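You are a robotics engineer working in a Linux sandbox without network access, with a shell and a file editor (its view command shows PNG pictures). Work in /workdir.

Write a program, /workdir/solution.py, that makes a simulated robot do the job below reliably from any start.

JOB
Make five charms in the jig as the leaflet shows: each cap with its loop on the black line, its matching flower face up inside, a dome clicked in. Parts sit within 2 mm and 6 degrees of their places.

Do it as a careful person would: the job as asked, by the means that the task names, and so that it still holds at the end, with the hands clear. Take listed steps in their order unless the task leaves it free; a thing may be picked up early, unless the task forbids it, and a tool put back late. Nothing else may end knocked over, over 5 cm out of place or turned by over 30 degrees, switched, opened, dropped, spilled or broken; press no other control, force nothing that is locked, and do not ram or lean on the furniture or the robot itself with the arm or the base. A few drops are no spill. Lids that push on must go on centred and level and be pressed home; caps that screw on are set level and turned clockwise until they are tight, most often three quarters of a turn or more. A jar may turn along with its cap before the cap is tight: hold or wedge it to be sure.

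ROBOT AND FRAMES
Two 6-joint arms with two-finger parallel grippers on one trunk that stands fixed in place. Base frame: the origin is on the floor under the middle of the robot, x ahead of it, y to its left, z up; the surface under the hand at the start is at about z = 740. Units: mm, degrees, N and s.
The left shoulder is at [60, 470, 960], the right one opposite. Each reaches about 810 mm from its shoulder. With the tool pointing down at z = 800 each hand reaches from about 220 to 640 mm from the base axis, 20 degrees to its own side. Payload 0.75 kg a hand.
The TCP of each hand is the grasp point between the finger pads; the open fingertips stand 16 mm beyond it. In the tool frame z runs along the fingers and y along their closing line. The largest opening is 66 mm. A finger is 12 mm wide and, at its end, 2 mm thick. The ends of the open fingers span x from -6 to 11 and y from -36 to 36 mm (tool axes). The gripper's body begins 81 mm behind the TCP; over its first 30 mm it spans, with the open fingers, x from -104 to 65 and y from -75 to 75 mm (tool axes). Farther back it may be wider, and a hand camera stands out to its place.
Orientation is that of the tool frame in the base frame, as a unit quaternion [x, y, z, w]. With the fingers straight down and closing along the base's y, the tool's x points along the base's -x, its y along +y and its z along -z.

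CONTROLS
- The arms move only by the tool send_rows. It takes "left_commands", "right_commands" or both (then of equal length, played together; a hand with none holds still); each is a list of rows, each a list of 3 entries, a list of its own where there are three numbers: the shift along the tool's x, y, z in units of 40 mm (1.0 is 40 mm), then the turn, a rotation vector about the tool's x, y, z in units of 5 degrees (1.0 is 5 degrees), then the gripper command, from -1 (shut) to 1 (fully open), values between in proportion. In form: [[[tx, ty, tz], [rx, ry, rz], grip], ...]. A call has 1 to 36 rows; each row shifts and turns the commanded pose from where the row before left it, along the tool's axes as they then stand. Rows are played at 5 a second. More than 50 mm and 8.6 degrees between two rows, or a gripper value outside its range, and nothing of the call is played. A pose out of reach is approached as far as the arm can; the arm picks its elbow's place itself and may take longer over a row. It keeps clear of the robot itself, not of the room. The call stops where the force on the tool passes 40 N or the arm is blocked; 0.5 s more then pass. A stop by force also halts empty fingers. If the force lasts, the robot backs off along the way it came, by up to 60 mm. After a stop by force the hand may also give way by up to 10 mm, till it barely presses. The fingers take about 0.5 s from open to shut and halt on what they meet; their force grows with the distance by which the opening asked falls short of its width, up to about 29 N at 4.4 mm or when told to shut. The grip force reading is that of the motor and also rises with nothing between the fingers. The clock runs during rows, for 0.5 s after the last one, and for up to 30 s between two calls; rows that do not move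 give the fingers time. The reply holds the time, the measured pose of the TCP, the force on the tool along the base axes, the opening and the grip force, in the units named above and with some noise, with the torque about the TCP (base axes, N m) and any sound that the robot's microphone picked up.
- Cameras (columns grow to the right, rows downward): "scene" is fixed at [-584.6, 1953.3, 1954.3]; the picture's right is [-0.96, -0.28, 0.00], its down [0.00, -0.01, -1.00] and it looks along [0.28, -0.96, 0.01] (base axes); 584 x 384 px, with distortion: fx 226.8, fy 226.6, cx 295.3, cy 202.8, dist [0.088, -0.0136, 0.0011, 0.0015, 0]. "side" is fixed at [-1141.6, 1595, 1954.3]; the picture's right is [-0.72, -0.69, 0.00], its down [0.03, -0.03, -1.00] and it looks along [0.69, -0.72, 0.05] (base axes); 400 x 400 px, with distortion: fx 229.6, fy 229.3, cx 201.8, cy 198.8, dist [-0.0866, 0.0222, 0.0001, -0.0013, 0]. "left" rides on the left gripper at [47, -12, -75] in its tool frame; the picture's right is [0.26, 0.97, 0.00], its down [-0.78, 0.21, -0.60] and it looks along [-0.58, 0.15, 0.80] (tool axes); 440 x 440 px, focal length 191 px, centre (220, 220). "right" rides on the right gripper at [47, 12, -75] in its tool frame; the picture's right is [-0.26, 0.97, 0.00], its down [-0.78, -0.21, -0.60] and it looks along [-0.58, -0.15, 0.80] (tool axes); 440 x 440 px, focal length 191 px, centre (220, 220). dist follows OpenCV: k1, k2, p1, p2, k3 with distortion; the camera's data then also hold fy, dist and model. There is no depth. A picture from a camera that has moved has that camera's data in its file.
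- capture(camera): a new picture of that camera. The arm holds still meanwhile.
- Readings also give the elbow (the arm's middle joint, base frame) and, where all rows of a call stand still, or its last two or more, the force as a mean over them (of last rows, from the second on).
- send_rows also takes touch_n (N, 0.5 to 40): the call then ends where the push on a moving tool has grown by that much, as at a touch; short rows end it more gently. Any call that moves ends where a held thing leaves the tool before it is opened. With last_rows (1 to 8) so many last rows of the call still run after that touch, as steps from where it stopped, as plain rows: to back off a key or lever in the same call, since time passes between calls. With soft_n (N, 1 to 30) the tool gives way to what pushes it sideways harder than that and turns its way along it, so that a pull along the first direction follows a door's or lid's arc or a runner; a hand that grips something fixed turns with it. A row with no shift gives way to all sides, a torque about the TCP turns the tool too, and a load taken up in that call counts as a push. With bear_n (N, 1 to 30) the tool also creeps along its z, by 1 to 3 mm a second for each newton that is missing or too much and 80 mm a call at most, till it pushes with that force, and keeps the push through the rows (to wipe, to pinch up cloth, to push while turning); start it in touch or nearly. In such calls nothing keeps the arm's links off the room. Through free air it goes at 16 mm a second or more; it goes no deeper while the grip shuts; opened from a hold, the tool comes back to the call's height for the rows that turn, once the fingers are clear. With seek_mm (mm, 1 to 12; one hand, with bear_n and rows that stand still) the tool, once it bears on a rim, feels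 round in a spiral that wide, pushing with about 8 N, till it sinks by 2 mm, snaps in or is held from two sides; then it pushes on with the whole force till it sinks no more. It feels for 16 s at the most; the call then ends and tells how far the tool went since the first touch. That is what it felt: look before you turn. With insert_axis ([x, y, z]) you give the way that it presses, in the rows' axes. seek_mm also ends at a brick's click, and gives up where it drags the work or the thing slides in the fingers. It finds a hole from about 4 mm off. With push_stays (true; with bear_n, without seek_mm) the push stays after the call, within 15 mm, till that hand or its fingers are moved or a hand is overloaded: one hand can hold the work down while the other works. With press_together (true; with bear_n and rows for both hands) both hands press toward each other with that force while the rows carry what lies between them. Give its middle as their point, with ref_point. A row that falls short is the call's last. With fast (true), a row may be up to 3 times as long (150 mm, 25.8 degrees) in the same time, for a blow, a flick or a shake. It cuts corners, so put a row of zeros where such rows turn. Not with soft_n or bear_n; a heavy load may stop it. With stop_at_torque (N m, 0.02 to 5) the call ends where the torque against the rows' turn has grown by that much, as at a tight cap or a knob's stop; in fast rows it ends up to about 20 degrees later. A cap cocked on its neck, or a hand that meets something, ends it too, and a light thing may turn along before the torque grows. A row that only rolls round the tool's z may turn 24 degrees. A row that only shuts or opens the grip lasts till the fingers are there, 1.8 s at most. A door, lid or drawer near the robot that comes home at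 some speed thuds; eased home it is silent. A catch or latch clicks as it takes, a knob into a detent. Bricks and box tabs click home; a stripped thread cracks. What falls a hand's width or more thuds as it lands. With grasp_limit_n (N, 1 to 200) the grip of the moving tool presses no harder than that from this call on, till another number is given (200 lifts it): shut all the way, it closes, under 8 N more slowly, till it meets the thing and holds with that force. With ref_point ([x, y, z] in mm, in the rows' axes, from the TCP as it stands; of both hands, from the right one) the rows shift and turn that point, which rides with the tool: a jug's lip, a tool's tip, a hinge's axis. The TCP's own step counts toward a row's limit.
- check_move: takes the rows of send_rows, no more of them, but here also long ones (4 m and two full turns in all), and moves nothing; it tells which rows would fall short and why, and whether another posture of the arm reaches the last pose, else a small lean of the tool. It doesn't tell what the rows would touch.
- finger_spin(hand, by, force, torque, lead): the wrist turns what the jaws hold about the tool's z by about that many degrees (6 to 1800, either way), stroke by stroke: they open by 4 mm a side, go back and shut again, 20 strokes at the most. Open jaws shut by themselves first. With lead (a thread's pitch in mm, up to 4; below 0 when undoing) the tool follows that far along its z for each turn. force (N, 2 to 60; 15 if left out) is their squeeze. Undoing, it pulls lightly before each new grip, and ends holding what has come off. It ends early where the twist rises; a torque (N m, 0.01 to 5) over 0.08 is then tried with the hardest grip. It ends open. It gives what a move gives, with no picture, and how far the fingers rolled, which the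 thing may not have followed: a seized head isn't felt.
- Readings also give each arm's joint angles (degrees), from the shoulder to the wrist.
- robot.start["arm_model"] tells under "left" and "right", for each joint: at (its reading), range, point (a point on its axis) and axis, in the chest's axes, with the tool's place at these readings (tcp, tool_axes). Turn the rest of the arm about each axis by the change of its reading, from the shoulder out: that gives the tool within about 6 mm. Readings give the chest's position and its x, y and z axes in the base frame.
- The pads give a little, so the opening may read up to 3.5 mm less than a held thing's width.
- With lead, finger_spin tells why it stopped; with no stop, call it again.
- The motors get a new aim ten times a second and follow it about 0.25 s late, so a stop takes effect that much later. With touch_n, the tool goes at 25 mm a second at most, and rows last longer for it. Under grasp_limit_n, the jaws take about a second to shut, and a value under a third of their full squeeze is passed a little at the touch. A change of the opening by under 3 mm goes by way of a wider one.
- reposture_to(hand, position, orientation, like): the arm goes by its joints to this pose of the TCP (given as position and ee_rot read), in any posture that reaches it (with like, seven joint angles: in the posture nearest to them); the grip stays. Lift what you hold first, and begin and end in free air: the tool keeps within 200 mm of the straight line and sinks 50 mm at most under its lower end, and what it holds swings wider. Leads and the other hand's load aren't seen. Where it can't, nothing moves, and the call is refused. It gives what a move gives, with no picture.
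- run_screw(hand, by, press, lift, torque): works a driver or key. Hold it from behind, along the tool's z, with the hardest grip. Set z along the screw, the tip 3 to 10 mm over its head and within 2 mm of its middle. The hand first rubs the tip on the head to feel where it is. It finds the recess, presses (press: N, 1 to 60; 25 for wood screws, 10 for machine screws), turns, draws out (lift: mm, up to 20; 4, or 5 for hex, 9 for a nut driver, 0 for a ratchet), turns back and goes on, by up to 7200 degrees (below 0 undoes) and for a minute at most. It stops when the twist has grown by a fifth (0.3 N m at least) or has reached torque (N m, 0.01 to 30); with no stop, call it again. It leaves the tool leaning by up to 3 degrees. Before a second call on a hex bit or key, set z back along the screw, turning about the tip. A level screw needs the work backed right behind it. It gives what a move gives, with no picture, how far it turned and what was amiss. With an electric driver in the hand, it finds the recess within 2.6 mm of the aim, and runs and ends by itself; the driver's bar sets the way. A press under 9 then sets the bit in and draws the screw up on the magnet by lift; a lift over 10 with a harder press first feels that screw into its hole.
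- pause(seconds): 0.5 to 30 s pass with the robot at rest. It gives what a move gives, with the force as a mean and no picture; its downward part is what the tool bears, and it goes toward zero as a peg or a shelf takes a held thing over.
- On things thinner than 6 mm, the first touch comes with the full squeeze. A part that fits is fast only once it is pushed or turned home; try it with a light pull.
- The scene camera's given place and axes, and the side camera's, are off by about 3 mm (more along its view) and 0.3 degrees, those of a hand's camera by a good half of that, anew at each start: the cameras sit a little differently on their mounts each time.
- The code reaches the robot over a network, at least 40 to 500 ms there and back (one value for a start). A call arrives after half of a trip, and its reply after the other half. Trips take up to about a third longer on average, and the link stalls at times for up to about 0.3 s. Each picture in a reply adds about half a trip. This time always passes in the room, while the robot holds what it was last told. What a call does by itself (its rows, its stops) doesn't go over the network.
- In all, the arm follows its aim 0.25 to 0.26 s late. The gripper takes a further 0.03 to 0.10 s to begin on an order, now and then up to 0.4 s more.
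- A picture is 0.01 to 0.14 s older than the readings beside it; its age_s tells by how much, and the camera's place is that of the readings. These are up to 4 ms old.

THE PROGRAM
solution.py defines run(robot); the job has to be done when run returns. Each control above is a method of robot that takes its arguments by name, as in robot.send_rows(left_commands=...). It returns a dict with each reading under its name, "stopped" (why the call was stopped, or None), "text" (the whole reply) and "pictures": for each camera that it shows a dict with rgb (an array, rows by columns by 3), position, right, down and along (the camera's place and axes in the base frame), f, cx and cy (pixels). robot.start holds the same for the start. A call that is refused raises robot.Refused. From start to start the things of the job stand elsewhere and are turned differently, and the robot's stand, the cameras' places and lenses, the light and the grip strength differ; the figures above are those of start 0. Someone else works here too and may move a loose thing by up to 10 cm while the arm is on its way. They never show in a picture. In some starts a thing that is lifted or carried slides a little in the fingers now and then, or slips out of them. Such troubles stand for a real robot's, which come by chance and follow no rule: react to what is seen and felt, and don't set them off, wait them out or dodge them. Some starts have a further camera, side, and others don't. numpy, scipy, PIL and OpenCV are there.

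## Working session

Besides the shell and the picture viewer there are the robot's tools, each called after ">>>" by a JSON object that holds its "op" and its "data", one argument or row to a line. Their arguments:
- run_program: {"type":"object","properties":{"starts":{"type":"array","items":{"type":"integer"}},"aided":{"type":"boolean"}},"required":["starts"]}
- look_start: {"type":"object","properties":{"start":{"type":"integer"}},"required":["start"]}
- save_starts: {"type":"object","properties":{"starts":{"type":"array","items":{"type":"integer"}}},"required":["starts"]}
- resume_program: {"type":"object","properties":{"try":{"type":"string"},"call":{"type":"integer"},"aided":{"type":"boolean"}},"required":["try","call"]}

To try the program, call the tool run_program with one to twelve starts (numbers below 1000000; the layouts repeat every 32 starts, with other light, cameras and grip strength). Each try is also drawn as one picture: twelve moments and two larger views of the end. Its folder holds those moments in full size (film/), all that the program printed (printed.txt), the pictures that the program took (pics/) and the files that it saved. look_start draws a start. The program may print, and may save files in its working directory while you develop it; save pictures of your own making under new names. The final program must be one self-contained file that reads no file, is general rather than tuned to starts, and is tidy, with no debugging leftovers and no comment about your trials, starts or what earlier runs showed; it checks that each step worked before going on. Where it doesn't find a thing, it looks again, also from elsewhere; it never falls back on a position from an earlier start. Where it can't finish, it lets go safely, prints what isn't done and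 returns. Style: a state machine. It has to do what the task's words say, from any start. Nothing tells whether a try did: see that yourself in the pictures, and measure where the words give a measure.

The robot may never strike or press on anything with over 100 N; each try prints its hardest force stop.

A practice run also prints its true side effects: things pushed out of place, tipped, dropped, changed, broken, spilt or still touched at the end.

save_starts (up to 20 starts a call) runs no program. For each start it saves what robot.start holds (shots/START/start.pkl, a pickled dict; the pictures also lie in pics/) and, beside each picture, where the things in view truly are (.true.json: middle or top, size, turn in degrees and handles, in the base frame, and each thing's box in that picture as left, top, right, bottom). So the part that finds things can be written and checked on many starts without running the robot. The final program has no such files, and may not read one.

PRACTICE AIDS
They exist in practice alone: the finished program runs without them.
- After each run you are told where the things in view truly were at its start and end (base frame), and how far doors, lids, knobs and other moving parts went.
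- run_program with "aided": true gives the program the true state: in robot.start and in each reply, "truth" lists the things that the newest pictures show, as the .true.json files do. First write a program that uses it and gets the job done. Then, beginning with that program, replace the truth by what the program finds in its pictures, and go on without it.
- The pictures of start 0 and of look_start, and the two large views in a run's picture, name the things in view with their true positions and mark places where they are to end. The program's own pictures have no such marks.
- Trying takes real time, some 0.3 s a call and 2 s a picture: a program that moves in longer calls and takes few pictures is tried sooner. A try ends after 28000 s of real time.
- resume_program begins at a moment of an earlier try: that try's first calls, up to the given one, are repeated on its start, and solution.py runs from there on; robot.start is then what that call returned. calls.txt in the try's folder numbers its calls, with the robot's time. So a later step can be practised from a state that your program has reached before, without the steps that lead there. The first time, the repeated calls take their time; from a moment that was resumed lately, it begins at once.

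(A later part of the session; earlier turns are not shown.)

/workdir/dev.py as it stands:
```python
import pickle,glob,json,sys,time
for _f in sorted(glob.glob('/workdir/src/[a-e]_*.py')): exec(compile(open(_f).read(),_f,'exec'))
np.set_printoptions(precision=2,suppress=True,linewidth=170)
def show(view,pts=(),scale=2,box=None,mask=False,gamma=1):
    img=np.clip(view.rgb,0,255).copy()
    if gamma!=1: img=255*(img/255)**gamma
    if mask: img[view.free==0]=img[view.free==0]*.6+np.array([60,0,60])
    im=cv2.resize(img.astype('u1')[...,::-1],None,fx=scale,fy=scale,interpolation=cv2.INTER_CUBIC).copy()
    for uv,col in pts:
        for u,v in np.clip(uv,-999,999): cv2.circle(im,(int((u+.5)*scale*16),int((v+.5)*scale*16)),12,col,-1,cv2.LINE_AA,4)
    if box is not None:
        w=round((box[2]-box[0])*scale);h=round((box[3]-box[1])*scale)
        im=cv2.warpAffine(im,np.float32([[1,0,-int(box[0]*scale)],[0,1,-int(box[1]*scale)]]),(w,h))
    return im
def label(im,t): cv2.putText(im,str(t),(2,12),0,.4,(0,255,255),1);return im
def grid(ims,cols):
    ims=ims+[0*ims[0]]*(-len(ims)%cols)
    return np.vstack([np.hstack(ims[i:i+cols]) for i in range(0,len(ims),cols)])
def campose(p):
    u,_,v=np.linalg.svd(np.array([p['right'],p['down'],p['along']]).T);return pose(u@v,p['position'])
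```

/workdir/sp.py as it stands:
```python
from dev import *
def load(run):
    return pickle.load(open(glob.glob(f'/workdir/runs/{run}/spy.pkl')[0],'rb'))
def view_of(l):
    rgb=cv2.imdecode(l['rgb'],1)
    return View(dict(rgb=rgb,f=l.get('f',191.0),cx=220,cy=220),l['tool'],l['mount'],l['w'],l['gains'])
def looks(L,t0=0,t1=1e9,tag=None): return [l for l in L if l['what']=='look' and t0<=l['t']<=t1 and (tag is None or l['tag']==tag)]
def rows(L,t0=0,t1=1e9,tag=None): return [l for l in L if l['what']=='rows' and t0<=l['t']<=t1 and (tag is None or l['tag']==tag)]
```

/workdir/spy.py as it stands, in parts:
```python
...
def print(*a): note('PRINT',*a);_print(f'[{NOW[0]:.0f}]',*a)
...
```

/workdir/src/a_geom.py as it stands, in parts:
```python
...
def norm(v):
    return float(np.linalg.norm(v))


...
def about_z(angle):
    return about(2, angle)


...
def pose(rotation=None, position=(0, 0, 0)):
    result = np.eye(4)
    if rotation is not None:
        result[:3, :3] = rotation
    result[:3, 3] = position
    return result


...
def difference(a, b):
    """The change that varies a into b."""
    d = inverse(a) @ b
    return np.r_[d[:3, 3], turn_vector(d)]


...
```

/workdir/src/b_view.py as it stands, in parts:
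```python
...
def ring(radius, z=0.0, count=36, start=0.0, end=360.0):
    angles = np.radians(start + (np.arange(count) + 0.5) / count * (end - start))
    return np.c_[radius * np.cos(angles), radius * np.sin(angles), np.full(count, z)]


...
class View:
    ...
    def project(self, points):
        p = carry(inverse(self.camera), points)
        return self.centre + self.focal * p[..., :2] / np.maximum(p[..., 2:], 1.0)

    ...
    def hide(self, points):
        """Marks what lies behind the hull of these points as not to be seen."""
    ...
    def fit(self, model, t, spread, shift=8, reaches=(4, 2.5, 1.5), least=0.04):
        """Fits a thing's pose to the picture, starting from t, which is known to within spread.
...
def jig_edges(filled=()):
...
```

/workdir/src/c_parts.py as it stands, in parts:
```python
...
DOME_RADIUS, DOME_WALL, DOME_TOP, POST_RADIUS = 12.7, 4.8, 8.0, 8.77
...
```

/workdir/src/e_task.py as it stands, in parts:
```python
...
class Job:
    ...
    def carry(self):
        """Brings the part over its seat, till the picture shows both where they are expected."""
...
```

>>> {"op": "run_program", "data": {
  "starts": [160,163,167,170,172,175,178,181,184,187],
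  "aided": true
}}

```text
start 160: the program ran to its end; ended at 1181 s after 707 calls; force stops 0; side effects: none; picture: runs/023_start160/film.png
truly, at the start (base frame, mm): charm jig middle [405.0, 74.0, 759.0], turned 180.0 degrees; red charm cap middle [538.0, 182.0, 760.0], turned -55.0 degrees; red flower disc middle [580.0, -85.0, 758.0], turned 90.0 degrees; yellow charm cap middle [468.0, 164.0, 760.0], turned -110.0 degrees; yellow flower disc middle [580.0, 95.0, 758.0], turned 160.0 degrees; blue charm cap middle [537.0, 247.0, 760.0], turned -140.0 degrees; blue flower disc middle [580.0, -145.0, 758.0], turned -130.0 degrees; green charm cap middle [468.0, 290.0, 760.0], turned -75.0 degrees; green flower disc middle [580.0, -25.0, 758.0], turned -60.0 degrees; purple charm cap middle [467.0, 230.0, 760.0], turned -30.0 degrees; charms project board middle [540.0, -25.0, 748.0], turned -90.0 degrees; charm leaflet middle [781.0, -40.0, 873.0], turned -92.0 degrees
truly, at the end (base frame, mm): charm jig middle [405.0, 74.0, 759.0], turned 180.0 degrees; red charm cap middle [509.0, 68.0, 775.0], turned -180.0 degrees; red flower disc middle [572.0, -74.0, 755.0], turned 89.0 degrees; yellow charm cap middle [456.0, 68.0, 772.0], turned 179.0 degrees; yellow flower disc middle [456.0, 72.0, 772.0], turned 174.0 degrees; blue charm cap middle [404.0, 69.0, 769.0], turned 179.0 degrees; blue flower disc middle [404.0, 72.0, 769.0], turned -84.0 degrees; green charm cap middle [352.0, 69.0, 766.0], turned 180.0 degrees; green flower disc middle [353.0, 72.0, 766.0], turned -128.0 degrees; purple charm cap middle [300.0, 70.0, 763.0], turned -180.0 degrees; purple flower disc middle [300.0, 73.0, 762.0], turned -124.0 degrees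; glass dome middle [456.0, 72.0, 777.0], turned 123.0 degrees; glass dome middle [352.0, 72.0, 771.0], turned 81.0 degrees; glass dome middle [465.0, -339.0, 761.0], turned 90.0 degrees; glass dome middle [404.0, 72.0, 774.0], turned 55.0 degrees; glass dome middle [300.0, 73.0, 768.0], turned 165.0 degrees
[152] Red flower: DROP [580. -68. 775.].
[195] Red flower: the fingers don't get round it.
[237] Red flower: the fingers don't get round it.
[281] Red flower: the fingers don't get round it.
[325] Red flower: the fingers don't get round it.
[366] Red flower: the fingers don't get round it.
[444] Green cap: DROP [466. 287. 780.].
[629] Green flower: DROP [558.  -6. 799.].
[674] Green flower: the left arm was stopped in row 19 (left hand): the held thing left the tool; the commanded pose is now the measured one.
[862] Blue dome: DROP [ 517. -181.  794.].
[942] Blue cap: its loop is 6 degrees off the line.
[994] Green dome: DROP [ 467. -265.  780.].
[1147] Green cap: its loop is 5 degrees off the line.
[1181] Not done: the flower of the red charm; the dome of the red charm.
sim 1180.7 real 2321 cpu 61 calls 510 looks 197

start 163: the program ran to its end; ended at 1585 s after 857 calls; force stops 0; side effects: none; picture: runs/023_start163/film.png
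truly, at the start (base frame, mm): charm jig middle [404.0, -129.0, 759.0], turned 50.0 degrees; red charm cap middle [538.0, 82.0, 760.0], turned -55.0 degrees; yellow charm cap middle [468.0, 64.0, 760.0], turned -110.0 degrees; yellow flower disc middle [580.0, -5.0, 758.0], turned 160.0 degrees; blue charm cap middle [537.0, 147.0, 760.0], turned -140.0 degrees; blue flower disc middle [580.0, -245.0, 758.0], turned -130.0 degrees; green charm cap middle [468.0, 190.0, 760.0], turned -75.0 degrees; purple charm cap middle [467.0, 130.0, 760.0], turned -30.0 degrees; glass dome middle [465.0, -315.0, 761.0], turned 90.0 degrees; glass dome middle [465.0, -377.0, 761.0], turned 90.0 degrees; charms project board middle [540.0, -125.0, 748.0], turned -90.0 degrees; teal t-shirt middle [559.0, -628.0, 776.0], its own corners (two of the hem, then the upper outer ends) [[555.0, -549.0, 745.0], [563.0, -621.0, 745.0], [461.0, -677.0, 745.0], [636.0, -573.0, 745.0]], the middle of its top edge [536.0, -712.0, 749.0], 20% lying open
truly, at the end (base frame, mm): charm jig middle [404.0, -129.0, 759.0], turned 50.0 degrees; charms project board middle [540.0, -125.0, 748.0], turned -90.0 degrees; teal t-shirt middle [559.0, -628.0, 776.0], its own corners (two of the hem, then the upper outer ends) [[555.0, -549.0, 745.0], [563.0, -621.0, 745.0], [461.0, -677.0, 745.0], [636.0, -573.0, 745.0]], the middle of its top edge [536.0, -712.0, 749.0], 20% lying open; shirt basket middle [550.0, -625.0, 765.0], turned -180.0 degrees
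[107] Red cap: DROP [372. -79. 800.].
[666] Yellow flower: DROP [574.  -6. 766.].
[778] Green flower: DROP [ 522. -106.  801.].
[943] Blue dome: DROP [ 460. -213.  803.].
[1076] Purple dome: DROP [ 473. -387.  802.].
[1104] Purple dome: it isn't where it was seen.
[1287] Purple dome: it lies out of reach.
[1301] Purple dome: it isn't where it was seen.
[1363] Purple dome: it isn't where it was seen.
[1567] Purple dome: the fingers don't get round it.
[1585] Not done: the dome of the purple charm.
sim 1585.1 real 2965 cpu 94 calls 582 looks 275

start 167: the program ran to its end; ended at 1433 s after 765 calls; force stops 0; side effects: none; picture: runs/023_start167/film.png
truly, at the start (base frame, mm): charm jig middle [446.0, 35.0, 759.0], turned -175.0 degrees; red charm cap middle [588.0, 182.0, 760.0], turned -55.0 degrees; red flower disc middle [630.0, -85.0, 758.0], turned 90.0 degrees; yellow charm cap middle [518.0, 164.0, 760.0], turned -110.0 degrees; yellow flower disc middle [630.0, 95.0, 758.0], turned 160.0 degrees; blue charm cap middle [587.0, 247.0, 760.0], turned -140.0 degrees; blue flower disc middle [630.0, -145.0, 758.0], turned -130.0 degrees; green charm cap middle [518.0, 290.0, 760.0], turned -75.0 degrees; green flower disc middle [630.0, -25.0, 758.0], turned -60.0 degrees; purple charm cap middle [517.0, 230.0, 760.0], turned -30.0 degrees; purple flower disc middle [630.0, 35.0, 758.0], turned 10.0 degrees; charms project board middle [590.0, -25.0, 748.0], turned -90.0 degrees
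truly, at the end (base frame, mm): charm jig middle [444.0, 34.0, 759.0], turned -173.0 degrees; red charm cap middle [547.0, 41.0, 774.0], turned -174.0 degrees; red flower disc middle [546.0, 44.0, 774.0], turned 68.0 degrees; yellow charm cap middle [495.0, 34.0, 771.0], turned -175.0 degrees; blue charm cap middle [444.0, 29.0, 769.0], turned -173.0 degrees; blue flower disc middle [443.0, 32.0, 768.0], turned -110.0 degrees; green charm cap middle [392.0, 23.0, 766.0], turned -174.0 degrees; green flower disc middle [392.0, 25.0, 765.0], turned 9.0 degrees; purple charm cap middle [343.0, 24.0, 766.0], turned 163.0 degrees; purple flower disc middle [344.0, 27.0, 766.0], turned -105.0 degrees; glass dome middle [546.0, 44.0, 779.0], turned 63.0 degrees; glass dome middle [392.0, 26.0, 770.0], turned 127.0 degrees; glass dome middle [443.0, 32.0, 773.0], turned 127.0 degrees; teal t-shirt middle [609.0, -528.0, 776.0], its own corners (two of the hem, then the upper outer ends) [[605.0, -449.0, 745.0], [613.0, -521.0, 745.0], [511.0, -577.0, 745.0], [686.0, -473.0, 745.0]], the middle of its top edge [586.0, -612.0, 749.0], 20% lying open; shirt basket middle [600.0, -525.0, 765.0], turned -180.0 degrees; charms project board middle [590.0, -25.0, 748.0], turned -90.0 degrees
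[188] Red cap: its loop is 36 degrees off the line.
[254] Red flower: DROP [557.  21. 792.].
[342] Red dome: DROP [ 516. -201.  773.].
[476] Blue cap: DROP [525. 161. 795.].
[668] Yellow flower: DROP [622.  90. 767.].
[712] Yellow flower: the fingers don't get round it.
[760] Yellow flower: the fingers don't get round it.
[813] Yellow flower: the fingers don't get round it.
[861] Yellow flower: the fingers don't get round it.
[909] Yellow flower: the fingers don't get round it.
[1189] Purple dome: DROP [352.  -9. 791.].
[1236] Purple dome: the fingers missed it.
[1283] Purple dome: the fingers missed it.
[1328] Purple dome: the fingers missed it.
[1376] Purple dome: the fingers missed it.
[1414] Purple dome: the fingers missed it.
[1433] Not done: the flower of the yellow charm; the dome of the yellow charm; the dome of the purple charm.
sim 1432.6 real 2881 cpu 65 calls 552 looks 213

start 170: the program ran to its end; ended at 2004 s after 1149 calls; force stops 0; side effects: none; picture: runs/023_start170/film.png
truly, at the start (base frame, mm): charm jig middle [410.0, -20.0, 759.0], turned -131.0 degrees; red charm cap middle [538.0, 182.0, 760.0], turned -55.0 degrees; yellow charm cap middle [468.0, 164.0, 760.0], turned -110.0 degrees; yellow flower disc middle [580.0, 95.0, 758.0], turned 160.0 degrees; blue charm cap middle [537.0, 248.0, 760.0], turned -140.0 degrees; blue flower disc middle [580.0, -145.0, 758.0], turned -130.0 degrees; green flower disc middle [580.0, -25.0, 758.0], turned -60.0 degrees; purple charm cap middle [467.0, 230.0, 760.0], turned -30.0 degrees; purple flower disc middle [580.0, 35.0, 758.0], turned 10.0 degrees; glass dome middle [465.0, -215.0, 761.0], turned 90.0 degrees; charms project board middle [540.0, -25.0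, 748.0], turned -90.0 degrees
truly, at the end (base frame, mm): charm jig middle [409.0, -19.0, 759.0], turned -131.0 degrees; red charm cap middle [480.0, 56.0, 774.0], turned -132.0 degrees; red flower disc middle [478.0, 57.0, 774.0], turned 93.0 degrees; yellow charm cap middle [446.0, 16.0, 772.0], turned -131.0 degrees; yellow flower disc middle [444.0, 19.0, 771.0], turned 164.0 degrees; blue charm cap middle [413.0, -23.0, 770.0], turned -131.0 degrees; blue flower disc middle [410.0, -21.0, 769.0], turned -111.0 degrees; green charm cap middle [378.0, -63.0, 767.0], turned -131.0 degrees; green flower disc middle [376.0, -60.0, 766.0], turned -53.0 degrees; purple charm cap middle [345.0, -101.0, 765.0], turned -132.0 degrees; purple flower disc middle [341.0, -99.0, 764.0], turned -47.0 degrees; glass dome middle [477.0, 58.0, 779.0], turned -131.0 degrees; glass dome middle [435.0, -99.0, 753.0], turned 4.0 degrees; glass dome middle [375.0, -60.0, 772.0], turned 93.0 degrees; glass dome middle [444.0, 18.0, 776.0], turned 108.0 degrees; glass dome middle [410.0, -20.0, 774.0], turned 117.0 degrees
[130] Red flower: DROP [578. -79. 787.].
[369] Purple cap: DROP [375. -15. 807.].
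[541] Green flower: DROP [462. -46. 809.].
[697] Blue dome: DROP [423. -83. 804.].
[762] Blue cap: its loop is 6 degrees off the line.
[863] Purple dome: it isn't where it was seen.
[948] Purple dome: it isn't where it was seen.
[1395] Purple dome: DROP [416. -85. 777.].
[1422] Purple dome: it isn't where it was seen.
[1446] Purple dome: it isn't where it was seen.
[1946] Purple dome: the fingers missed it.
[1963] Yellow cap: its loop is 11 degrees off the line.
[2004] Not done: the dome of the purple charm.
sim 2004.1 real 3920 cpu 133 calls 719 looks 430

start 172: the program ran to its end; ended at 1786 s after 867 calls; force stops 0; side effects: none; picture: runs/023_start172/film.png
truly, at the start (base frame, mm): charm jig middle [415.0, -80.0, 757.0], turned 152.0 degrees; red flower disc middle [630.0, -85.0, 758.0], turned 90.0 degrees; blue flower disc middle [630.0, -145.0, 758.0], turned -130.0 degrees; green flower disc middle [630.0, -25.0, 758.0], turned -60.0 degrees; charms project board middle [590.0, -25.0, 748.0], turned -90.0 degrees
truly, at the end (base frame, mm): charm jig middle [415.0, -80.0, 757.0], turned 152.0 degrees; red charm cap middle [504.0, -132.0, 772.0], turned 151.0 degrees; red flower disc middle [506.0, -130.0, 771.0], turned 161.0 degrees; yellow charm cap middle [459.0, -109.0, 769.0], turned 154.0 degrees; yellow flower disc middle [460.0, -106.0, 769.0], turned 118.0 degrees; blue charm cap middle [412.0, -85.0, 767.0], turned 152.0 degrees; green charm cap middle [366.0, -61.0, 765.0], turned 153.0 degrees; green flower disc middle [367.0, -58.0, 765.0], turned -5.0 degrees; purple charm cap middle [320.0, -37.0, 763.0], turned 152.0 degrees; purple flower disc middle [322.0, -34.0, 763.0], turned -78.0 degrees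; teal t-shirt middle [609.0, -528.0, 776.0], its own corners (two of the hem, then the upper outer ends) [[605.0, -449.0, 745.0], [613.0, -521.0, 745.0], [511.0, -577.0, 745.0], [686.0, -473.0, 745.0]], the middle of its top edge [586.0, -612.0, 749.0], 20% lying open; shirt basket middle [600.0, -525.0, 765.0], turned -180.0 degrees
[281] Red cap: its loop is 7 degrees off the line.
[414] Blue cap: DROP [403. -55. 788.].
[434] Blue cap: it isn't in its pocket.
[703] Blue flower: DROP [ 560. -122.  792.].
[856] Blue flower: it isn't to be seen.
[986] Blue flower: it isn't to be seen.
[1137] Blue flower: it isn't to be seen.
[1262] Blue flower: it isn't to be seen.
[1393] Blue flower: it isn't where it was seen.
[1419] Green flower: DROP [535. -33. 784.].
[1613] Green dome: DROP [ 509. -325.  776.].
[1689] Green cap: its loop is 5 degrees off the line.
[1786] Not done: the flower of the blue charm; the dome of the blue charm.
sim 1786.3 real 3851 cpu 343 calls 580 looks 287

start 175: the program ran to its end; ended at 1559 s after 962 calls; force stops 0; side effects: none; picture: runs/023_start175/film.png
truly, at the start (base frame, mm): charm jig middle [422.0, -86.0, 758.0], turned 31.0 degrees; red charm cap middle [588.0, 132.0, 760.0], turned -55.0 degrees; yellow charm cap middle [518.0, 114.0, 760.0], turned -110.0 degrees; yellow flower disc middle [630.0, 45.0, 758.0], turned 160.0 degrees; blue charm cap middle [587.0, 197.0, 760.0], turned -140.0 degrees; blue flower disc middle [630.0, -195.0, 758.0], turned -130.0 degrees; green charm cap middle [518.0, 240.0, 760.0], turned -75.0 degrees; purple charm cap middle [517.0, 180.0, 760.0], turned -30.0 degrees; purple flower disc middle [630.0, -15.0, 758.0], turned 10.0 degrees; charms project board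 middle [590.0, -75.0, 748.0], turned -90.0 degrees; teal t-shirt middle [609.0, -578.0, 776.0], its own corners (two of the hem, then the upper outer ends) [[605.0, -499.0, 745.0], [613.0, -571.0, 745.0], [511.0, -627.0, 745.0], [686.0, -523.0, 745.0]], the middle of its top edge [586.0, -662.0, 749.0], 20% lying open; shirt basket middle [600.0, -575.0, 765.0], turned -180.0 degrees
truly, at the end (base frame, mm): charm jig middle [422.0, -85.0, 758.0], turned 31.0 degrees; purple charm cap middle [559.0, -65.0, 752.0], turned -64.0 degrees; charms project board middle [590.0, -75.0, 748.0], turned -90.0 degrees; teal t-shirt middle [609.0, -578.0, 776.0], its own corners (two of the hem, then the upper outer ends) [[605.0, -499.0, 745.0], [613.0, -571.0, 745.0], [511.0, -627.0, 745.0], [686.0, -523.0, 745.0]], the middle of its top edge [586.0, -662.0, 749.0], 20% lying open; shirt basket middle [600.0, -575.0, 765.0], turned -180.0 degrees
[172] Red flower: DROP [ 613. -138.  774.].
[481] Green cap: DROP [497. 136. 798.].
[522] Green cap: the fingers don't get round it.
[680] Blue flower: DROP [ 509. -135.  797.].
[846] Yellow dome: DROP [ 381. -133.  798.].
[882] Yellow dome: the fingers missed it.
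[918] Yellow dome: the fingers missed it.
[953] Yellow dome: the fingers missed it.
[989] Yellow dome: the fingers missed it.
[1028] Yellow dome: the right arm was stopped in row 1 (right hand): the held thing left the tool; the commanded pose is now the measured one.
[1056] Blue dome: DROP [ 457. -136.  799.].
[1120] Blue dome: it hasn't clicked.
[1151] Blue dome: it hasn't clicked.
[1186] Blue dome: it hasn't clicked.
[1218] Blue dome: it hasn't clicked.
[1251] Blue dome: it hasn't clicked.
[1299] Purple dome: it isn't where it was seen.
[1334] Purple dome: the fingers missed it.
[1393] Purple dome: there is none in the cap.
[1428] Purple dome: the right arm was stopped in row 1 (right hand): the held thing left the tool; the commanded pose is now the measured one.
[1485] Purple dome: it isn't where it was seen.
[1542] Purple dome: it isn't where it was seen.
[1559] Not done: the dome of the yellow charm; the dome of the blue charm; the dome of the purple charm.
sim 1558.9 real 3042 cpu 88 calls 705 looks 257

start 178: the program ran to its end; ended at 1372 s after 738 calls; force stops 0; side effects: none; picture: runs/023_start178/film.png
truly, at the start (base frame, mm): charm jig middle [418.0, -179.0, 756.0], turned -78.0 degrees; red charm cap middle [588.0, 182.0, 760.0], turned -55.0 degrees; red flower disc middle [630.0, -85.0, 758.0], turned 90.0 degrees; yellow charm cap middle [518.0, 164.0, 760.0], turned -110.0 degrees; yellow flower disc middle [630.0, 95.0, 758.0], turned 160.0 degrees; blue charm cap middle [587.0, 248.0, 760.0], turned -140.0 degrees; blue flower disc middle [630.0, -145.0, 758.0], turned -130.0 degrees; green charm cap middle [518.0, 290.0, 760.0], turned -75.0 degrees; green flower disc middle [630.0, -25.0, 758.0], turned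 -60.0 degrees; purple charm cap middle [517.0, 230.0, 760.0], turned -30.0 degrees; purple flower disc middle [630.0, 35.0, 758.0], turned 10.0 degrees
truly, at the end (base frame, mm): charm jig middle [418.0, -179.0, 756.0], turned -78.0 degrees; blue charm cap middle [422.0, -178.0, 766.0], turned -77.0 degrees; blue flower disc middle [419.0, -179.0, 765.0], turned -131.0 degrees; green charm cap middle [433.0, -229.0, 767.0], turned -78.0 degrees; green flower disc middle [429.0, -230.0, 766.0], turned 45.0 degrees; purple charm cap middle [444.0, -280.0, 768.0], turned -77.0 degrees; purple flower disc middle [441.0, -280.0, 767.0], turned 70.0 degrees; glass dome middle [429.0, -229.0, 772.0], turned 87.0 degrees; glass dome middle [418.0, -179.0, 771.0], turned 73.0 degrees; glass dome middle [441.0, -280.0, 772.0], turned 85.0 degrees; teal t-shirt middle [610.0, -528.0, 776.0], its own corners (two of the hem, then the upper outer ends) [[605.0, -449.0, 745.0], [613.0, -521.0, 745.0], [511.0, -577.0, 745.0], [686.0, -473.0, 745.0]], the middle of its top edge [586.0, -612.0, 749.0], 20% lying open; shirt basket middle [600.0, -524.0, 765.0], turned -180.0 degrees; charms project board middle [590.0, -25.0, 748.0], turned -90.0 degrees
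[167] Red flower: DROP [544. -86. 794.].
[513] Green cap: DROP [516. 278. 782.].
[768] Blue flower: DROP [ 482. -170.  797.].
[881] Purple flower: the fingers missed it.
[929] Purple flower: the fingers missed it.
[1056] Yellow dome: DROP [ 508. -277.  780.].
[1246] Purple dome: DROP [ 570. -299.  775.].
[1322] Purple dome: it hasn't clicked.
[1371] All five charms are made.
sim 1371.4 real 2593 cpu 68 calls 543 looks 195

start 181: the program ran to its end; ended at 1275 s after 771 calls; force stops 0; side effects: none; picture: runs/023_start181/film.png
truly, at the start (base frame, mm): charm jig middle [372.0, -16.0, 757.0], turned -52.0 degrees; red charm cap middle [538.0, 182.0, 760.0], turned -55.0 degrees; red flower disc middle [580.0, -85.0, 758.0], turned 90.0 degrees; yellow charm cap middle [468.0, 164.0, 760.0], turned -110.0 degrees; yellow flower disc middle [580.0, 95.0, 758.0], turned 160.0 degrees; blue charm cap middle [537.0, 247.0, 760.0], turned -140.0 degrees; blue flower disc middle [580.0, -145.0, 758.0], turned -130.0 degrees; green flower disc middle [580.0, -25.0, 758.0], turned -60.0 degrees; purple charm cap middle [467.0, 230.0, 760.0], turned -30.0 degrees; purple flower disc middle [580.0, 35.0, 758.0], turned 10.0 degrees; charms project board middle [540.0, -25.0, 748.0], turned -90.0 degrees
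truly, at the end (base frame, mm): charm jig middle [372.0, -16.0, 757.0], turned -52.0 degrees; yellow charm cap middle [343.0, 28.0, 766.0], turned -52.0 degrees; yellow flower disc middle [340.0, 27.0, 765.0], turned 48.0 degrees; blue charm cap middle [375.0, -13.0, 767.0], turned -51.0 degrees; blue flower disc middle [372.0, -15.0, 767.0], turned -123.0 degrees; green charm cap middle [407.0, -54.0, 769.0], turned -53.0 degrees; green flower disc middle [405.0, -56.0, 769.0], turned 32.0 degrees; purple charm cap middle [439.0, -95.0, 771.0], turned -56.0 degrees; purple flower disc middle [436.0, -97.0, 770.0], turned 1.0 degrees; glass dome middle [404.0, -56.0, 774.0], turned 100.0 degrees; glass dome middle [436.0, -97.0, 776.0], turned 127.0 degrees; glass dome middle [372.0, -15.0, 772.0], turned 82.0 degrees; glass dome middle [340.0, 26.0, 770.0], turned 180.0 degrees; teal t-shirt middle [559.0, -528.0, 776.0], its own corners (two of the hem, then the upper outer ends) [[555.0, -449.0, 745.0], [563.0, -521.0, 745.0], [461.0, -577.0, 745.0], [636.0, -473.0, 745.0]], the middle of its top edge [536.0, -612.0, 749.0], 20% lying open; shirt basket middle [550.0, -525.0, 765.0], turned -180.0 degrees; charms project board middle [540.0, -25.0, 748.0], turned -90.0 degrees
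[96] Red cap: the left arm was stopped in row 6 (left hand): the held thing left the tool; the commanded pose is now the measured one.
[138] Red cap: the left arm was stopped in row 8 (left hand): the held thing left the tool; the commanded pose is now the measured one.
[223] Red flower: DROP [488. -35. 796.].
[415] Blue cap: the left arm was stopped in row 11 (left hand): the held thing left the tool; the commanded pose is now the measured one.
[528] Green cap: DROP [471. 277. 790.].
[710] Blue flower: DROP [437. -59. 798.].
[860] Yellow dome: DROP [ 532. -233.  783.].
[912] Yellow cap: its loop is 13 degrees off the line.
[952] Blue dome: it isn't where it was seen.
[974] Blue dome: the fingers don't get round it.
[1055] Green cap: its loop is 4 degrees off the line.
[1108] Purple dome: DROP [ 466. -332.  787.].
[1144] Purple dome: the fingers missed it.
[1162] Purple dome: the fingers missed it.
[1274] All five charms are made.
sim 1274.5 real 2746 cpu 78 calls 554 looks 217

start 184: the program ran to its end; ended at 1216 s after 757 calls; force stops 0; side effects: none; picture: runs/023_start184/film.png
truly, at the start (base frame, mm): charm jig middle [441.0, -68.0, 758.0], turned 155.0 degrees; red charm cap middle [588.0, 132.0, 760.0], turned -55.0 degrees; yellow charm cap middle [518.0, 114.0, 760.0], turned -110.0 degrees; yellow flower disc middle [630.0, 45.0, 758.0], turned 160.0 degrees; blue charm cap middle [587.0, 197.0, 760.0], turned -140.0 degrees; blue flower disc middle [630.0, -195.0, 758.0], turned -130.0 degrees; green charm cap middle [518.0, 240.0, 760.0], turned -75.0 degrees; purple charm cap middle [517.0, 180.0, 760.0], turned -30.0 degrees; purple flower disc middle [630.0, -15.0, 758.0], turned 10.0 degrees; glass dome middle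 [515.0, -265.0, 761.0], turned 90.0 degrees; glass dome middle [515.0, -327.0, 761.0], turned 90.0 degrees; glass dome middle [515.0, -389.0, 761.0], turned 90.0 degrees; charms project board middle [590.0, -75.0, 748.0], turned -90.0 degrees; teal t-shirt middle [609.0, -578.0, 776.0], its own corners (two of the hem, then the upper outer ends) [[605.0, -499.0, 745.0], [613.0, -571.0, 745.0], [511.0, -627.0, 745.0], [686.0, -523.0, 745.0]], the middle of its top edge [586.0, -662.0, 749.0], 20% lying open; shirt basket middle [600.0, -575.0, 765.0], turned -180.0 degrees
truly, at the end (base frame, mm): charm jig middle [442.0, -67.0, 758.0], turned 155.0 degrees; red charm cap middle [533.0, -115.0, 773.0], turned 158.0 degrees; red flower disc middle [534.0, -111.0, 773.0], turned 124.0 degrees; yellow charm cap middle [486.0, -94.0, 771.0], turned 159.0 degrees; yellow flower disc middle [487.0, -91.0, 770.0], turned 157.0 degrees; blue charm cap middle [439.0, -72.0, 768.0], turned 156.0 degrees; blue flower disc middle [440.0, -69.0, 768.0], turned -103.0 degrees; green flower disc middle [393.0, -47.0, 765.0], turned 33.0 degrees; purple flower disc middle [345.0, -26.0, 763.0], turned 129.0 degrees; glass dome middle [534.0, -112.0, 778.0], turned 93.0 degrees; glass dome middle [487.0, -91.0, 776.0], turned 97.0 degrees; teal t-shirt middle [609.0, -578.0, 776.0], its own corners (two of the hem, then the upper outer ends) [[605.0, -499.0, 745.0], [613.0, -571.0, 745.0], [511.0, -627.0, 745.0], [686.0, -523.0, 745.0]], the middle of its top edge [586.0, -662.0, 749.0], 20% lying open; shirt basket middle [600.0, -575.0, 765.0], turned -180.0 degrees; charms project board middle [590.0, -75.0, 748.0], turned -90.0 degrees
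[208] Red dome: DROP [ 533. -118.  800.].
[248] Yellow cap: DROP [513.  72. 798.].
[531] Blue flower: DROP [ 507. -109.  800.].
[571] Blue flower: the fingers missed it.
[679] Purple flower: DROP [612. -15. 770.].
[829] Blue dome: DROP [ 521. -316.  784.].
[910] Blue dome: it hasn't clicked.
[953] Blue dome: it hasn't clicked.
[990] Blue dome: it hasn't clicked.
[1030] Blue dome: it hasn't clicked.
[1070] Blue dome: it hasn't clicked.
[1168] Red cap: its loop is 10 degrees off the line.
[1216] Not done: the dome of the blue charm.
sim 1216.3 real 2657 cpu 56 calls 579 looks 178

start 187: the program ran to its end; ended at 1433 s after 741 calls; force stops 0; side effects: none; picture: runs/023_start187/film.png
truly, at the start (base frame, mm): charm jig middle [418.0, -115.0, 756.0], turned -98.0 degrees; red charm cap middle [588.0, 132.0, 760.0], turned -55.0 degrees; yellow charm cap middle [518.0, 114.0, 760.0], turned -110.0 degrees; yellow flower disc middle [630.0, 45.0, 758.0], turned 160.0 degrees; blue charm cap middle [587.0, 197.0, 760.0], turned -140.0 degrees; green flower disc middle [630.0, -75.0, 758.0], turned -60.0 degrees; purple charm cap middle [517.0, 180.0, 760.0], turned -30.0 degrees; purple flower disc middle [630.0, -15.0, 758.0], turned 10.0 degrees; charms project board middle [590.0, -75.0, 748.0], turned -90.0 degrees; teal t-shirt middle [609.0, -578.0, 776.0], its own corners (two of the hem, then the upper outer ends) [[605.0, -499.0, 745.0], [613.0, -571.0, 745.0], [511.0, -627.0, 745.0], [686.0, -523.0, 745.0]], the middle of its top edge [586.0, -662.0, 749.0], 20% lying open; shirt basket middle [600.0, -575.0, 765.0], turned -180.0 degrees
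truly, at the end (base frame, mm): charm jig middle [417.0, -115.0, 756.0], turned -98.0 degrees; yellow flower disc middle [425.0, -64.0, 765.0], turned -112.0 degrees; green charm cap middle [413.0, -167.0, 766.0], turned -98.0 degrees; green flower disc middle [411.0, -166.0, 765.0], turned 78.0 degrees; purple charm cap middle [406.0, -218.0, 766.0], turned -99.0 degrees; purple flower disc middle [407.0, -205.0, 770.0], turned 109.0 degrees; glass dome middle [409.0, -166.0, 770.0], turned 96.0 degrees; charms project board middle [590.0, -75.0, 748.0], turned -90.0 degrees; teal t-shirt middle [609.0, -578.0, 776.0], its own corners (two of the hem, then the upper outer ends) [[605.0, -499.0, 745.0], [613.0, -571.0, 745.0], [511.0, -627.0, 745.0], [686.0, -523.0, 745.0]], the middle of its top edge [586.0, -662.0, 749.0], 20% lying open; shirt basket middle [600.0, -575.0, 765.0], turned -180.0 degrees
[406] Green cap: DROP [524. 223. 785.].
[626] Yellow flower: DROP [560.  -4. 797.].
[748] Green flower: DROP [ 579. -101.  800.].
[870] Purple flower: the pictures of its place don't agree.
[924] Purple flower: the pictures of its place don't agree.
[979] Purple flower: the pictures of its place don't agree.
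[1036] Purple flower: the pictures of its place don't agree.
[1092] Purple flower: the pictures of its place don't agree.
[1125] Purple flower: the right arm was stopped in row 19 (right hand): the held thing left the tool; the commanded pose is now the measured one.
[1158] Yellow dome: DROP [434. -81. 799.].
[1196] Yellow dome: the fingers missed it.
[1231] Yellow dome: there is none in the cap.
[1356] Green dome: it isn't where it was seen.
[1433] Not done: the flower of the purple charm; the dome of the purple charm.
sim 1433.3 real 3012 cpu 68 calls 517 looks 224
```

```bash
cd /workdir && awk '$1>760 && $1<930' runs/023_start187/notes.txt | cut -c1-170; cat t_g.py
```

```text
 770.6 > approach green flower
 778.2    right at [ 579. -103.  754.] foot 0.0 tilt 0 lean 29 reach 538 q [36. 53. 66. -6. 32. 11.]
 778.2 > grasp green flower
 780.7    settle True 0 [-0.3   0.32  0.32] [-0.3   0.32  0.32]
 782.5    settle True 0 [ 0.07 -0.07  0.02] [ 0.07 -0.07  0.02]
 786.4    held [ 0.12  0.38  0.15 -0.15  0.34 -0.  ] 24.1
 786.4 > carry green flower
 793.3    held [ 0.01 -0.27 -0.14 -0.29 -0.99  0.  ] 24.1
 793.3    reach 494 q [  33.   42.   82.   19.   68. -133.]
 793.3 > place green flower
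 796.7    settle True 1 [1.69 0.74 0.38] [1.68 0.63 0.48]
 798.4    settle True 0 [0.3  0.26 0.95] [0.3  0.26 0.95]
 803.0 > check_flower green flower
 803.0 > choose green flower
 803.0 > search purple flower
 803.0 > approach purple flower
 811.8    right at [635. -22. 763.] foot -8.0 tilt 0 lean 46 reach 584 q [ 36.  68.  42.  15.  25. -20.]
 811.8 > grasp purple flower
 817.0    settle True 2 [-1.28 -1.2  -3.3 ] [ 0.07  0.75 -0.38]
 820.7    held [-0.19  0.26  0.14 -0.19 -1.59 -0.  ] 24.4
 820.7 > carry purple flower
 826.9    held [ 0.01 -0.05 -0.15 -0.14 -0.5  -0.  ] 24.4
 839.1    held [ 0.   -0.1  -0.2  -0.14 -0.14  0.  ] 24.1
 851.3    held [-0.04 -0.03 -0.22  0.25  0.29  0.  ] 24.1
 863.9    held [ 0.01 -0.07 -0.2  -0.15 -0.02 -0.  ] 24.1
 870.2 PRINT Purple flower: the pictures of its place don't agree.
 870.2 > recover purple flower
 873.1 > carry purple flower
 878.8    held [-0.01 -0.03 -0.17  0.02  0.08 -0.  ] 24.1
 891.1    held [-0.   -0.02 -0.23 -0.01  0.13  0.  ] 24.1
 903.4    held [-0.03 -0.02 -0.2  -0.14 -0.13 -0.  ] 24.4
 915.8    held [-0.05  0.02 -0.22  0.14  0.26 -0.  ] 24.4
 924.4 PRINT Purple flower: the pictures of its place don't agree.
 924.4 > recover purple flower
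 927.5 > carry purple flower
from sp import *
import sys
L=load(sys.argv[1]);t0,t1=float(sys.argv[2]),float(sys.argv[3]);ims=[]
for l in L:
    if not t0<=l['t']<=t1: continue
    if l['what']=='note': print('      #',l['text']);continue
    tip=tip_of(l['tool'])
    s=' '.join(f"{x[0][:12]} {np.array(x[1])} {x[2]} t{x[3]}" for x in l['truth'] or [] if 'jig' not in x[0] and flat_distance(x[1],tip)<35)
    if l['what']=='rows': print(f"{l['t']:.1f} {l['side'][0]} {l['tag'][:5]} tip {tip.round(1)} hd {heading_of(l['tool']):.0f} w {l['w']} f {l['f'].round(0)} {s} {' '.join(x for x in l['text'].splitlines() if 'heard' in x)}")
    else:
        print(f"{l['t']:.1f} LOOK {s}");v=view_of(l);pts=[]
        if l['held'] is not None: pts=[(v.project(carry(l['tool']@l['held'],ring(12.7,0,24))),(255,255,0))]
        elif l['part'] is not None: pts=[(v.project(carry(l['part'],ring(12.7,0,24))),(0,255,0))]
        ims.append(label(show(v,pts,1.5,(90,20,350,280)),f"{l['t']:.0f} {l['tag']}"))
if ims: cv2.imwrite('v/a.png',grid(ims[:8],4))
```

```bash
cd /workdir && cat > t_x.py <<'E'
from sp import *
L=load(sys.argv[1]);ims=[]
for l in looks(L,float(sys.argv[2]),float(sys.argv[3]))[:6]:
    v=view_of(l)
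    if l['held'] is not None: v.hide(carry(v.tool @ l['held'], np.vstack([ring(17, 0, 12), ring(17, DOME_TOP, 12)])))
    e=jig_edges(l['filled']);f=v.fit(lambda eye:e,l['jig'],np.r_[[20.0] * 3, [6.0] * 3],8, (5, 3, 2, 1.5, 1.5))
    print(l['t'],l['side'],f.support,f.count,difference(l['jig'],f.pose))
    ims.append(label(show(v,[(v.project(carry(l['jig'],e.points)),(0,255,0))],1.2,mask=True),l['t']))
cv2.imwrite('v/a.png',grid(ims,3))
E
python3 t_x.py 023_start187 820 852
```

```text
820.7 right 0.0 0 [0. 0. 0. 0. 0. 0.]
826.9 right 0.625 150 [ 0.06  0.14  0.1   0.29 -0.15  0.02]
833.0 right 0.7091633466135459 178 [ 0.46 -0.14  0.08 -0.2  -0.41  0.14]
839.1 right 0.5967078189300411 145 [-0.19  0.01  0.18  0.37  0.29 -0.1 ]
845.2 right 0.6825396825396826 172 [ 0.01 -0.21 -0.07 -0.16 -0.05  0.06]
851.3 right 0.6040816326530613 148 [-0.36 -0.04  0.3   1.29  0.43 -0.16]
```

View /workdir/v/a.png

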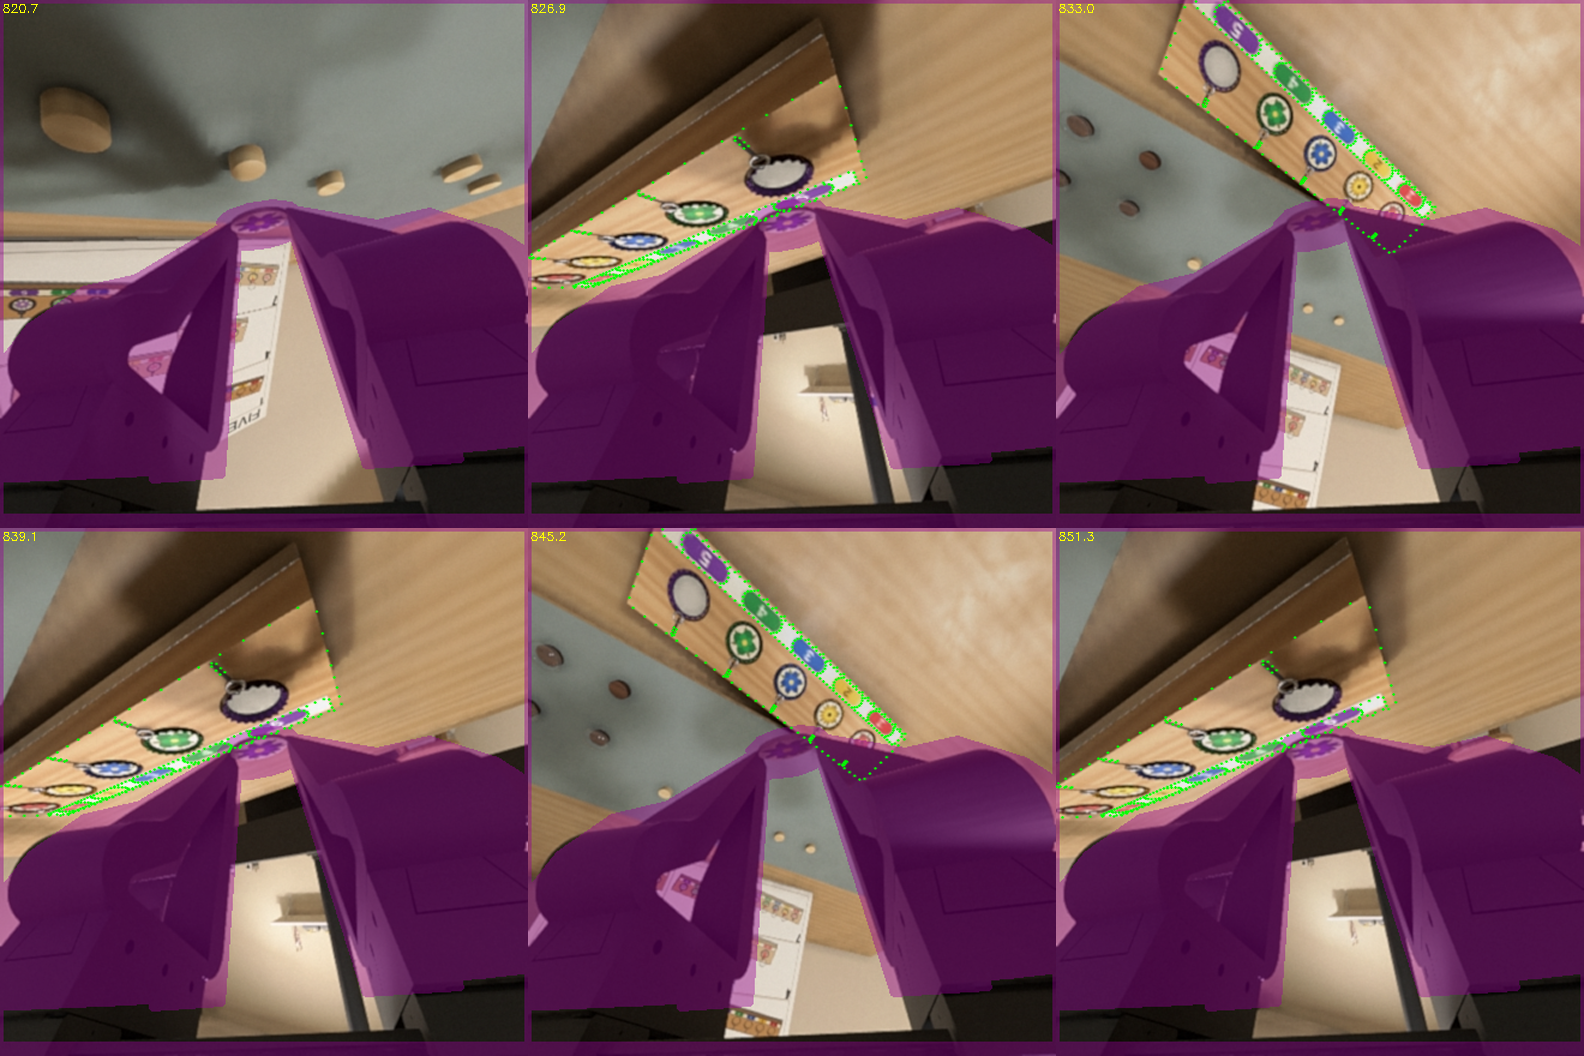

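```bash
cd /workdir && cat > t_j.py <<'E'
from sp import *
rng=np.random.default_rng(0);good=[];bad=[]
loose=np.r_[[20.0] * 3, [6.0] * 3]
for f in sorted(glob.glob('runs/02[03]_*/spy.pkl')):
    L=pickle.load(open(f,'rb'));V=[l for l in looks(L) if l['tag'] in('carry','check_cap','check_flower','press','centre')]
    for l in V[::2]:
        v=view_of(l)
        if l['held'] is not None: v.hide(carry(v.tool @ l['held'], np.vstack([ring(17, 0, 12), ring(17, DOME_TOP, 12)])))
        e=jig_edges(l['filled']);a=v.fit(lambda eye:e,l['jig'],loose,8,(5,3,2,1.5,1.5))
        good.append((a.support,a.count,norm(difference(l['jig'],a.pose)[:3]),f[5:17],l['t']))
        if a.support>.6:
          for _ in range(2):
            d=rng.normal(size=2);d*=rng.uniform(5,60)/norm(d)
            if rng.random()<.4: d=np.array([rng.choice([-52,52])+rng.normal()*4,rng.normal()*2])
            t=a.pose@pose(about_z(rng.normal()*3),(*d,0))
            b=v.fit(lambda eye:e,t,loose,8,(5,3,2,1.5,1.5))
            if norm(difference(a.pose,b.pose)[:3])>2.5: bad.append((b.support,b.count,norm(difference(t,b.pose)[:3]),norm(difference(a.pose,b.pose)[:3])))
g=np.array([x[:3] for x in good]);b=np.array(bad)
print(len(g),np.percentile(g[:,0],[.5,1,2,5,10,50]));print(len(b),np.percentile(b[:,0],[50,90,99,99.9,100]))
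for x in sorted(good)[:30]: print(round(x[0],2),x[1],round(x[2],1),x[3:])
print(b[np.argsort(-b[:,0])[:12]])
E
time python3 t_j.py
```

```text
479 [0.6  0.61 0.66 0.71 0.79 0.93]
914 [0.27 0.86 0.95 0.98 0.98]
0.58 139 0.5 ('023_start187', 1059.2)
0.59 138 0.5 ('023_start187', 1071.6)
0.6 147 0.5 ('023_start187', 933.4)
0.6 143 0.5 ('023_start187', 1027.1)
0.6 142 0.6 ('023_start187', 958.0)
0.61 143 0.4 ('023_start187', 945.8)
0.62 166 0.6 ('023_start178', 688.1)
0.65 164 0.7 ('023_start187', 979.0)
0.66 165 0.5 ('023_start187', 884.9)
0.66 166 0.3 ('023_start187', 922.1)
0.66 167 0.9 ('023_start187', 1050.5)
0.67 167 0.5 ('023_start187', 1092.5)
0.67 169 0.1 ('023_start187', 1006.2)
0.68 172 0.6 ('023_start187', 857.7)
0.68 171 0.3 ('023_start187', 993.8)
0.68 169 0.2 ('023_start187', 1018.5)
0.68 171 0.6 ('023_start187', 1107.4)
0.68 172 0.2 ('023_start187', 845.2)
0.68 172 0.4 ('023_start187', 909.6)
0.69 171 0.2 ('023_start187', 1119.6)
0.7 124 1.4 ('020_start103', 720.6)
0.71 178 0.7 ('023_start187', 897.2)
0.71 178 0.5 ('023_start187', 833.0)
0.71 90 2.1 ('023_start160', 1132.8)
0.71 180 0.0 ('023_start187', 870.2)
0.73 212 0.4 ('023_start187', 514.7)
0.73 156 0.2 ('020_start114', 319.7)
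0.74 170 0.9 ('023_start178', 855.0)
0.74 151 0.8 ('023_start187', 966.4)
0.74 150 0.4 ('020_start127', 839.2)
[[  0.98 125.     0.99  52.01]
 [  0.98 206.     6.38  51.99]
 [  0.97 212.     2.97  52.01]
 [  0.97 212.     1.56  52.01]
 [  0.97 136.     2.13  51.98]
 [  0.96 164.     2.48  52.01]
 [  0.96 133.     4.3   52.02]
 [  0.96 131.     5.03  51.99]
 [  0.96 126.     2.57  52.  ]
 [  0.95 131.     1.46  52.01]
 [  0.95 131.     5.49  51.99]
 [  0.95 148.     4.02  51.97]]
real	0m33.910s
user	0m20.227s
sys	0m0.861s
```

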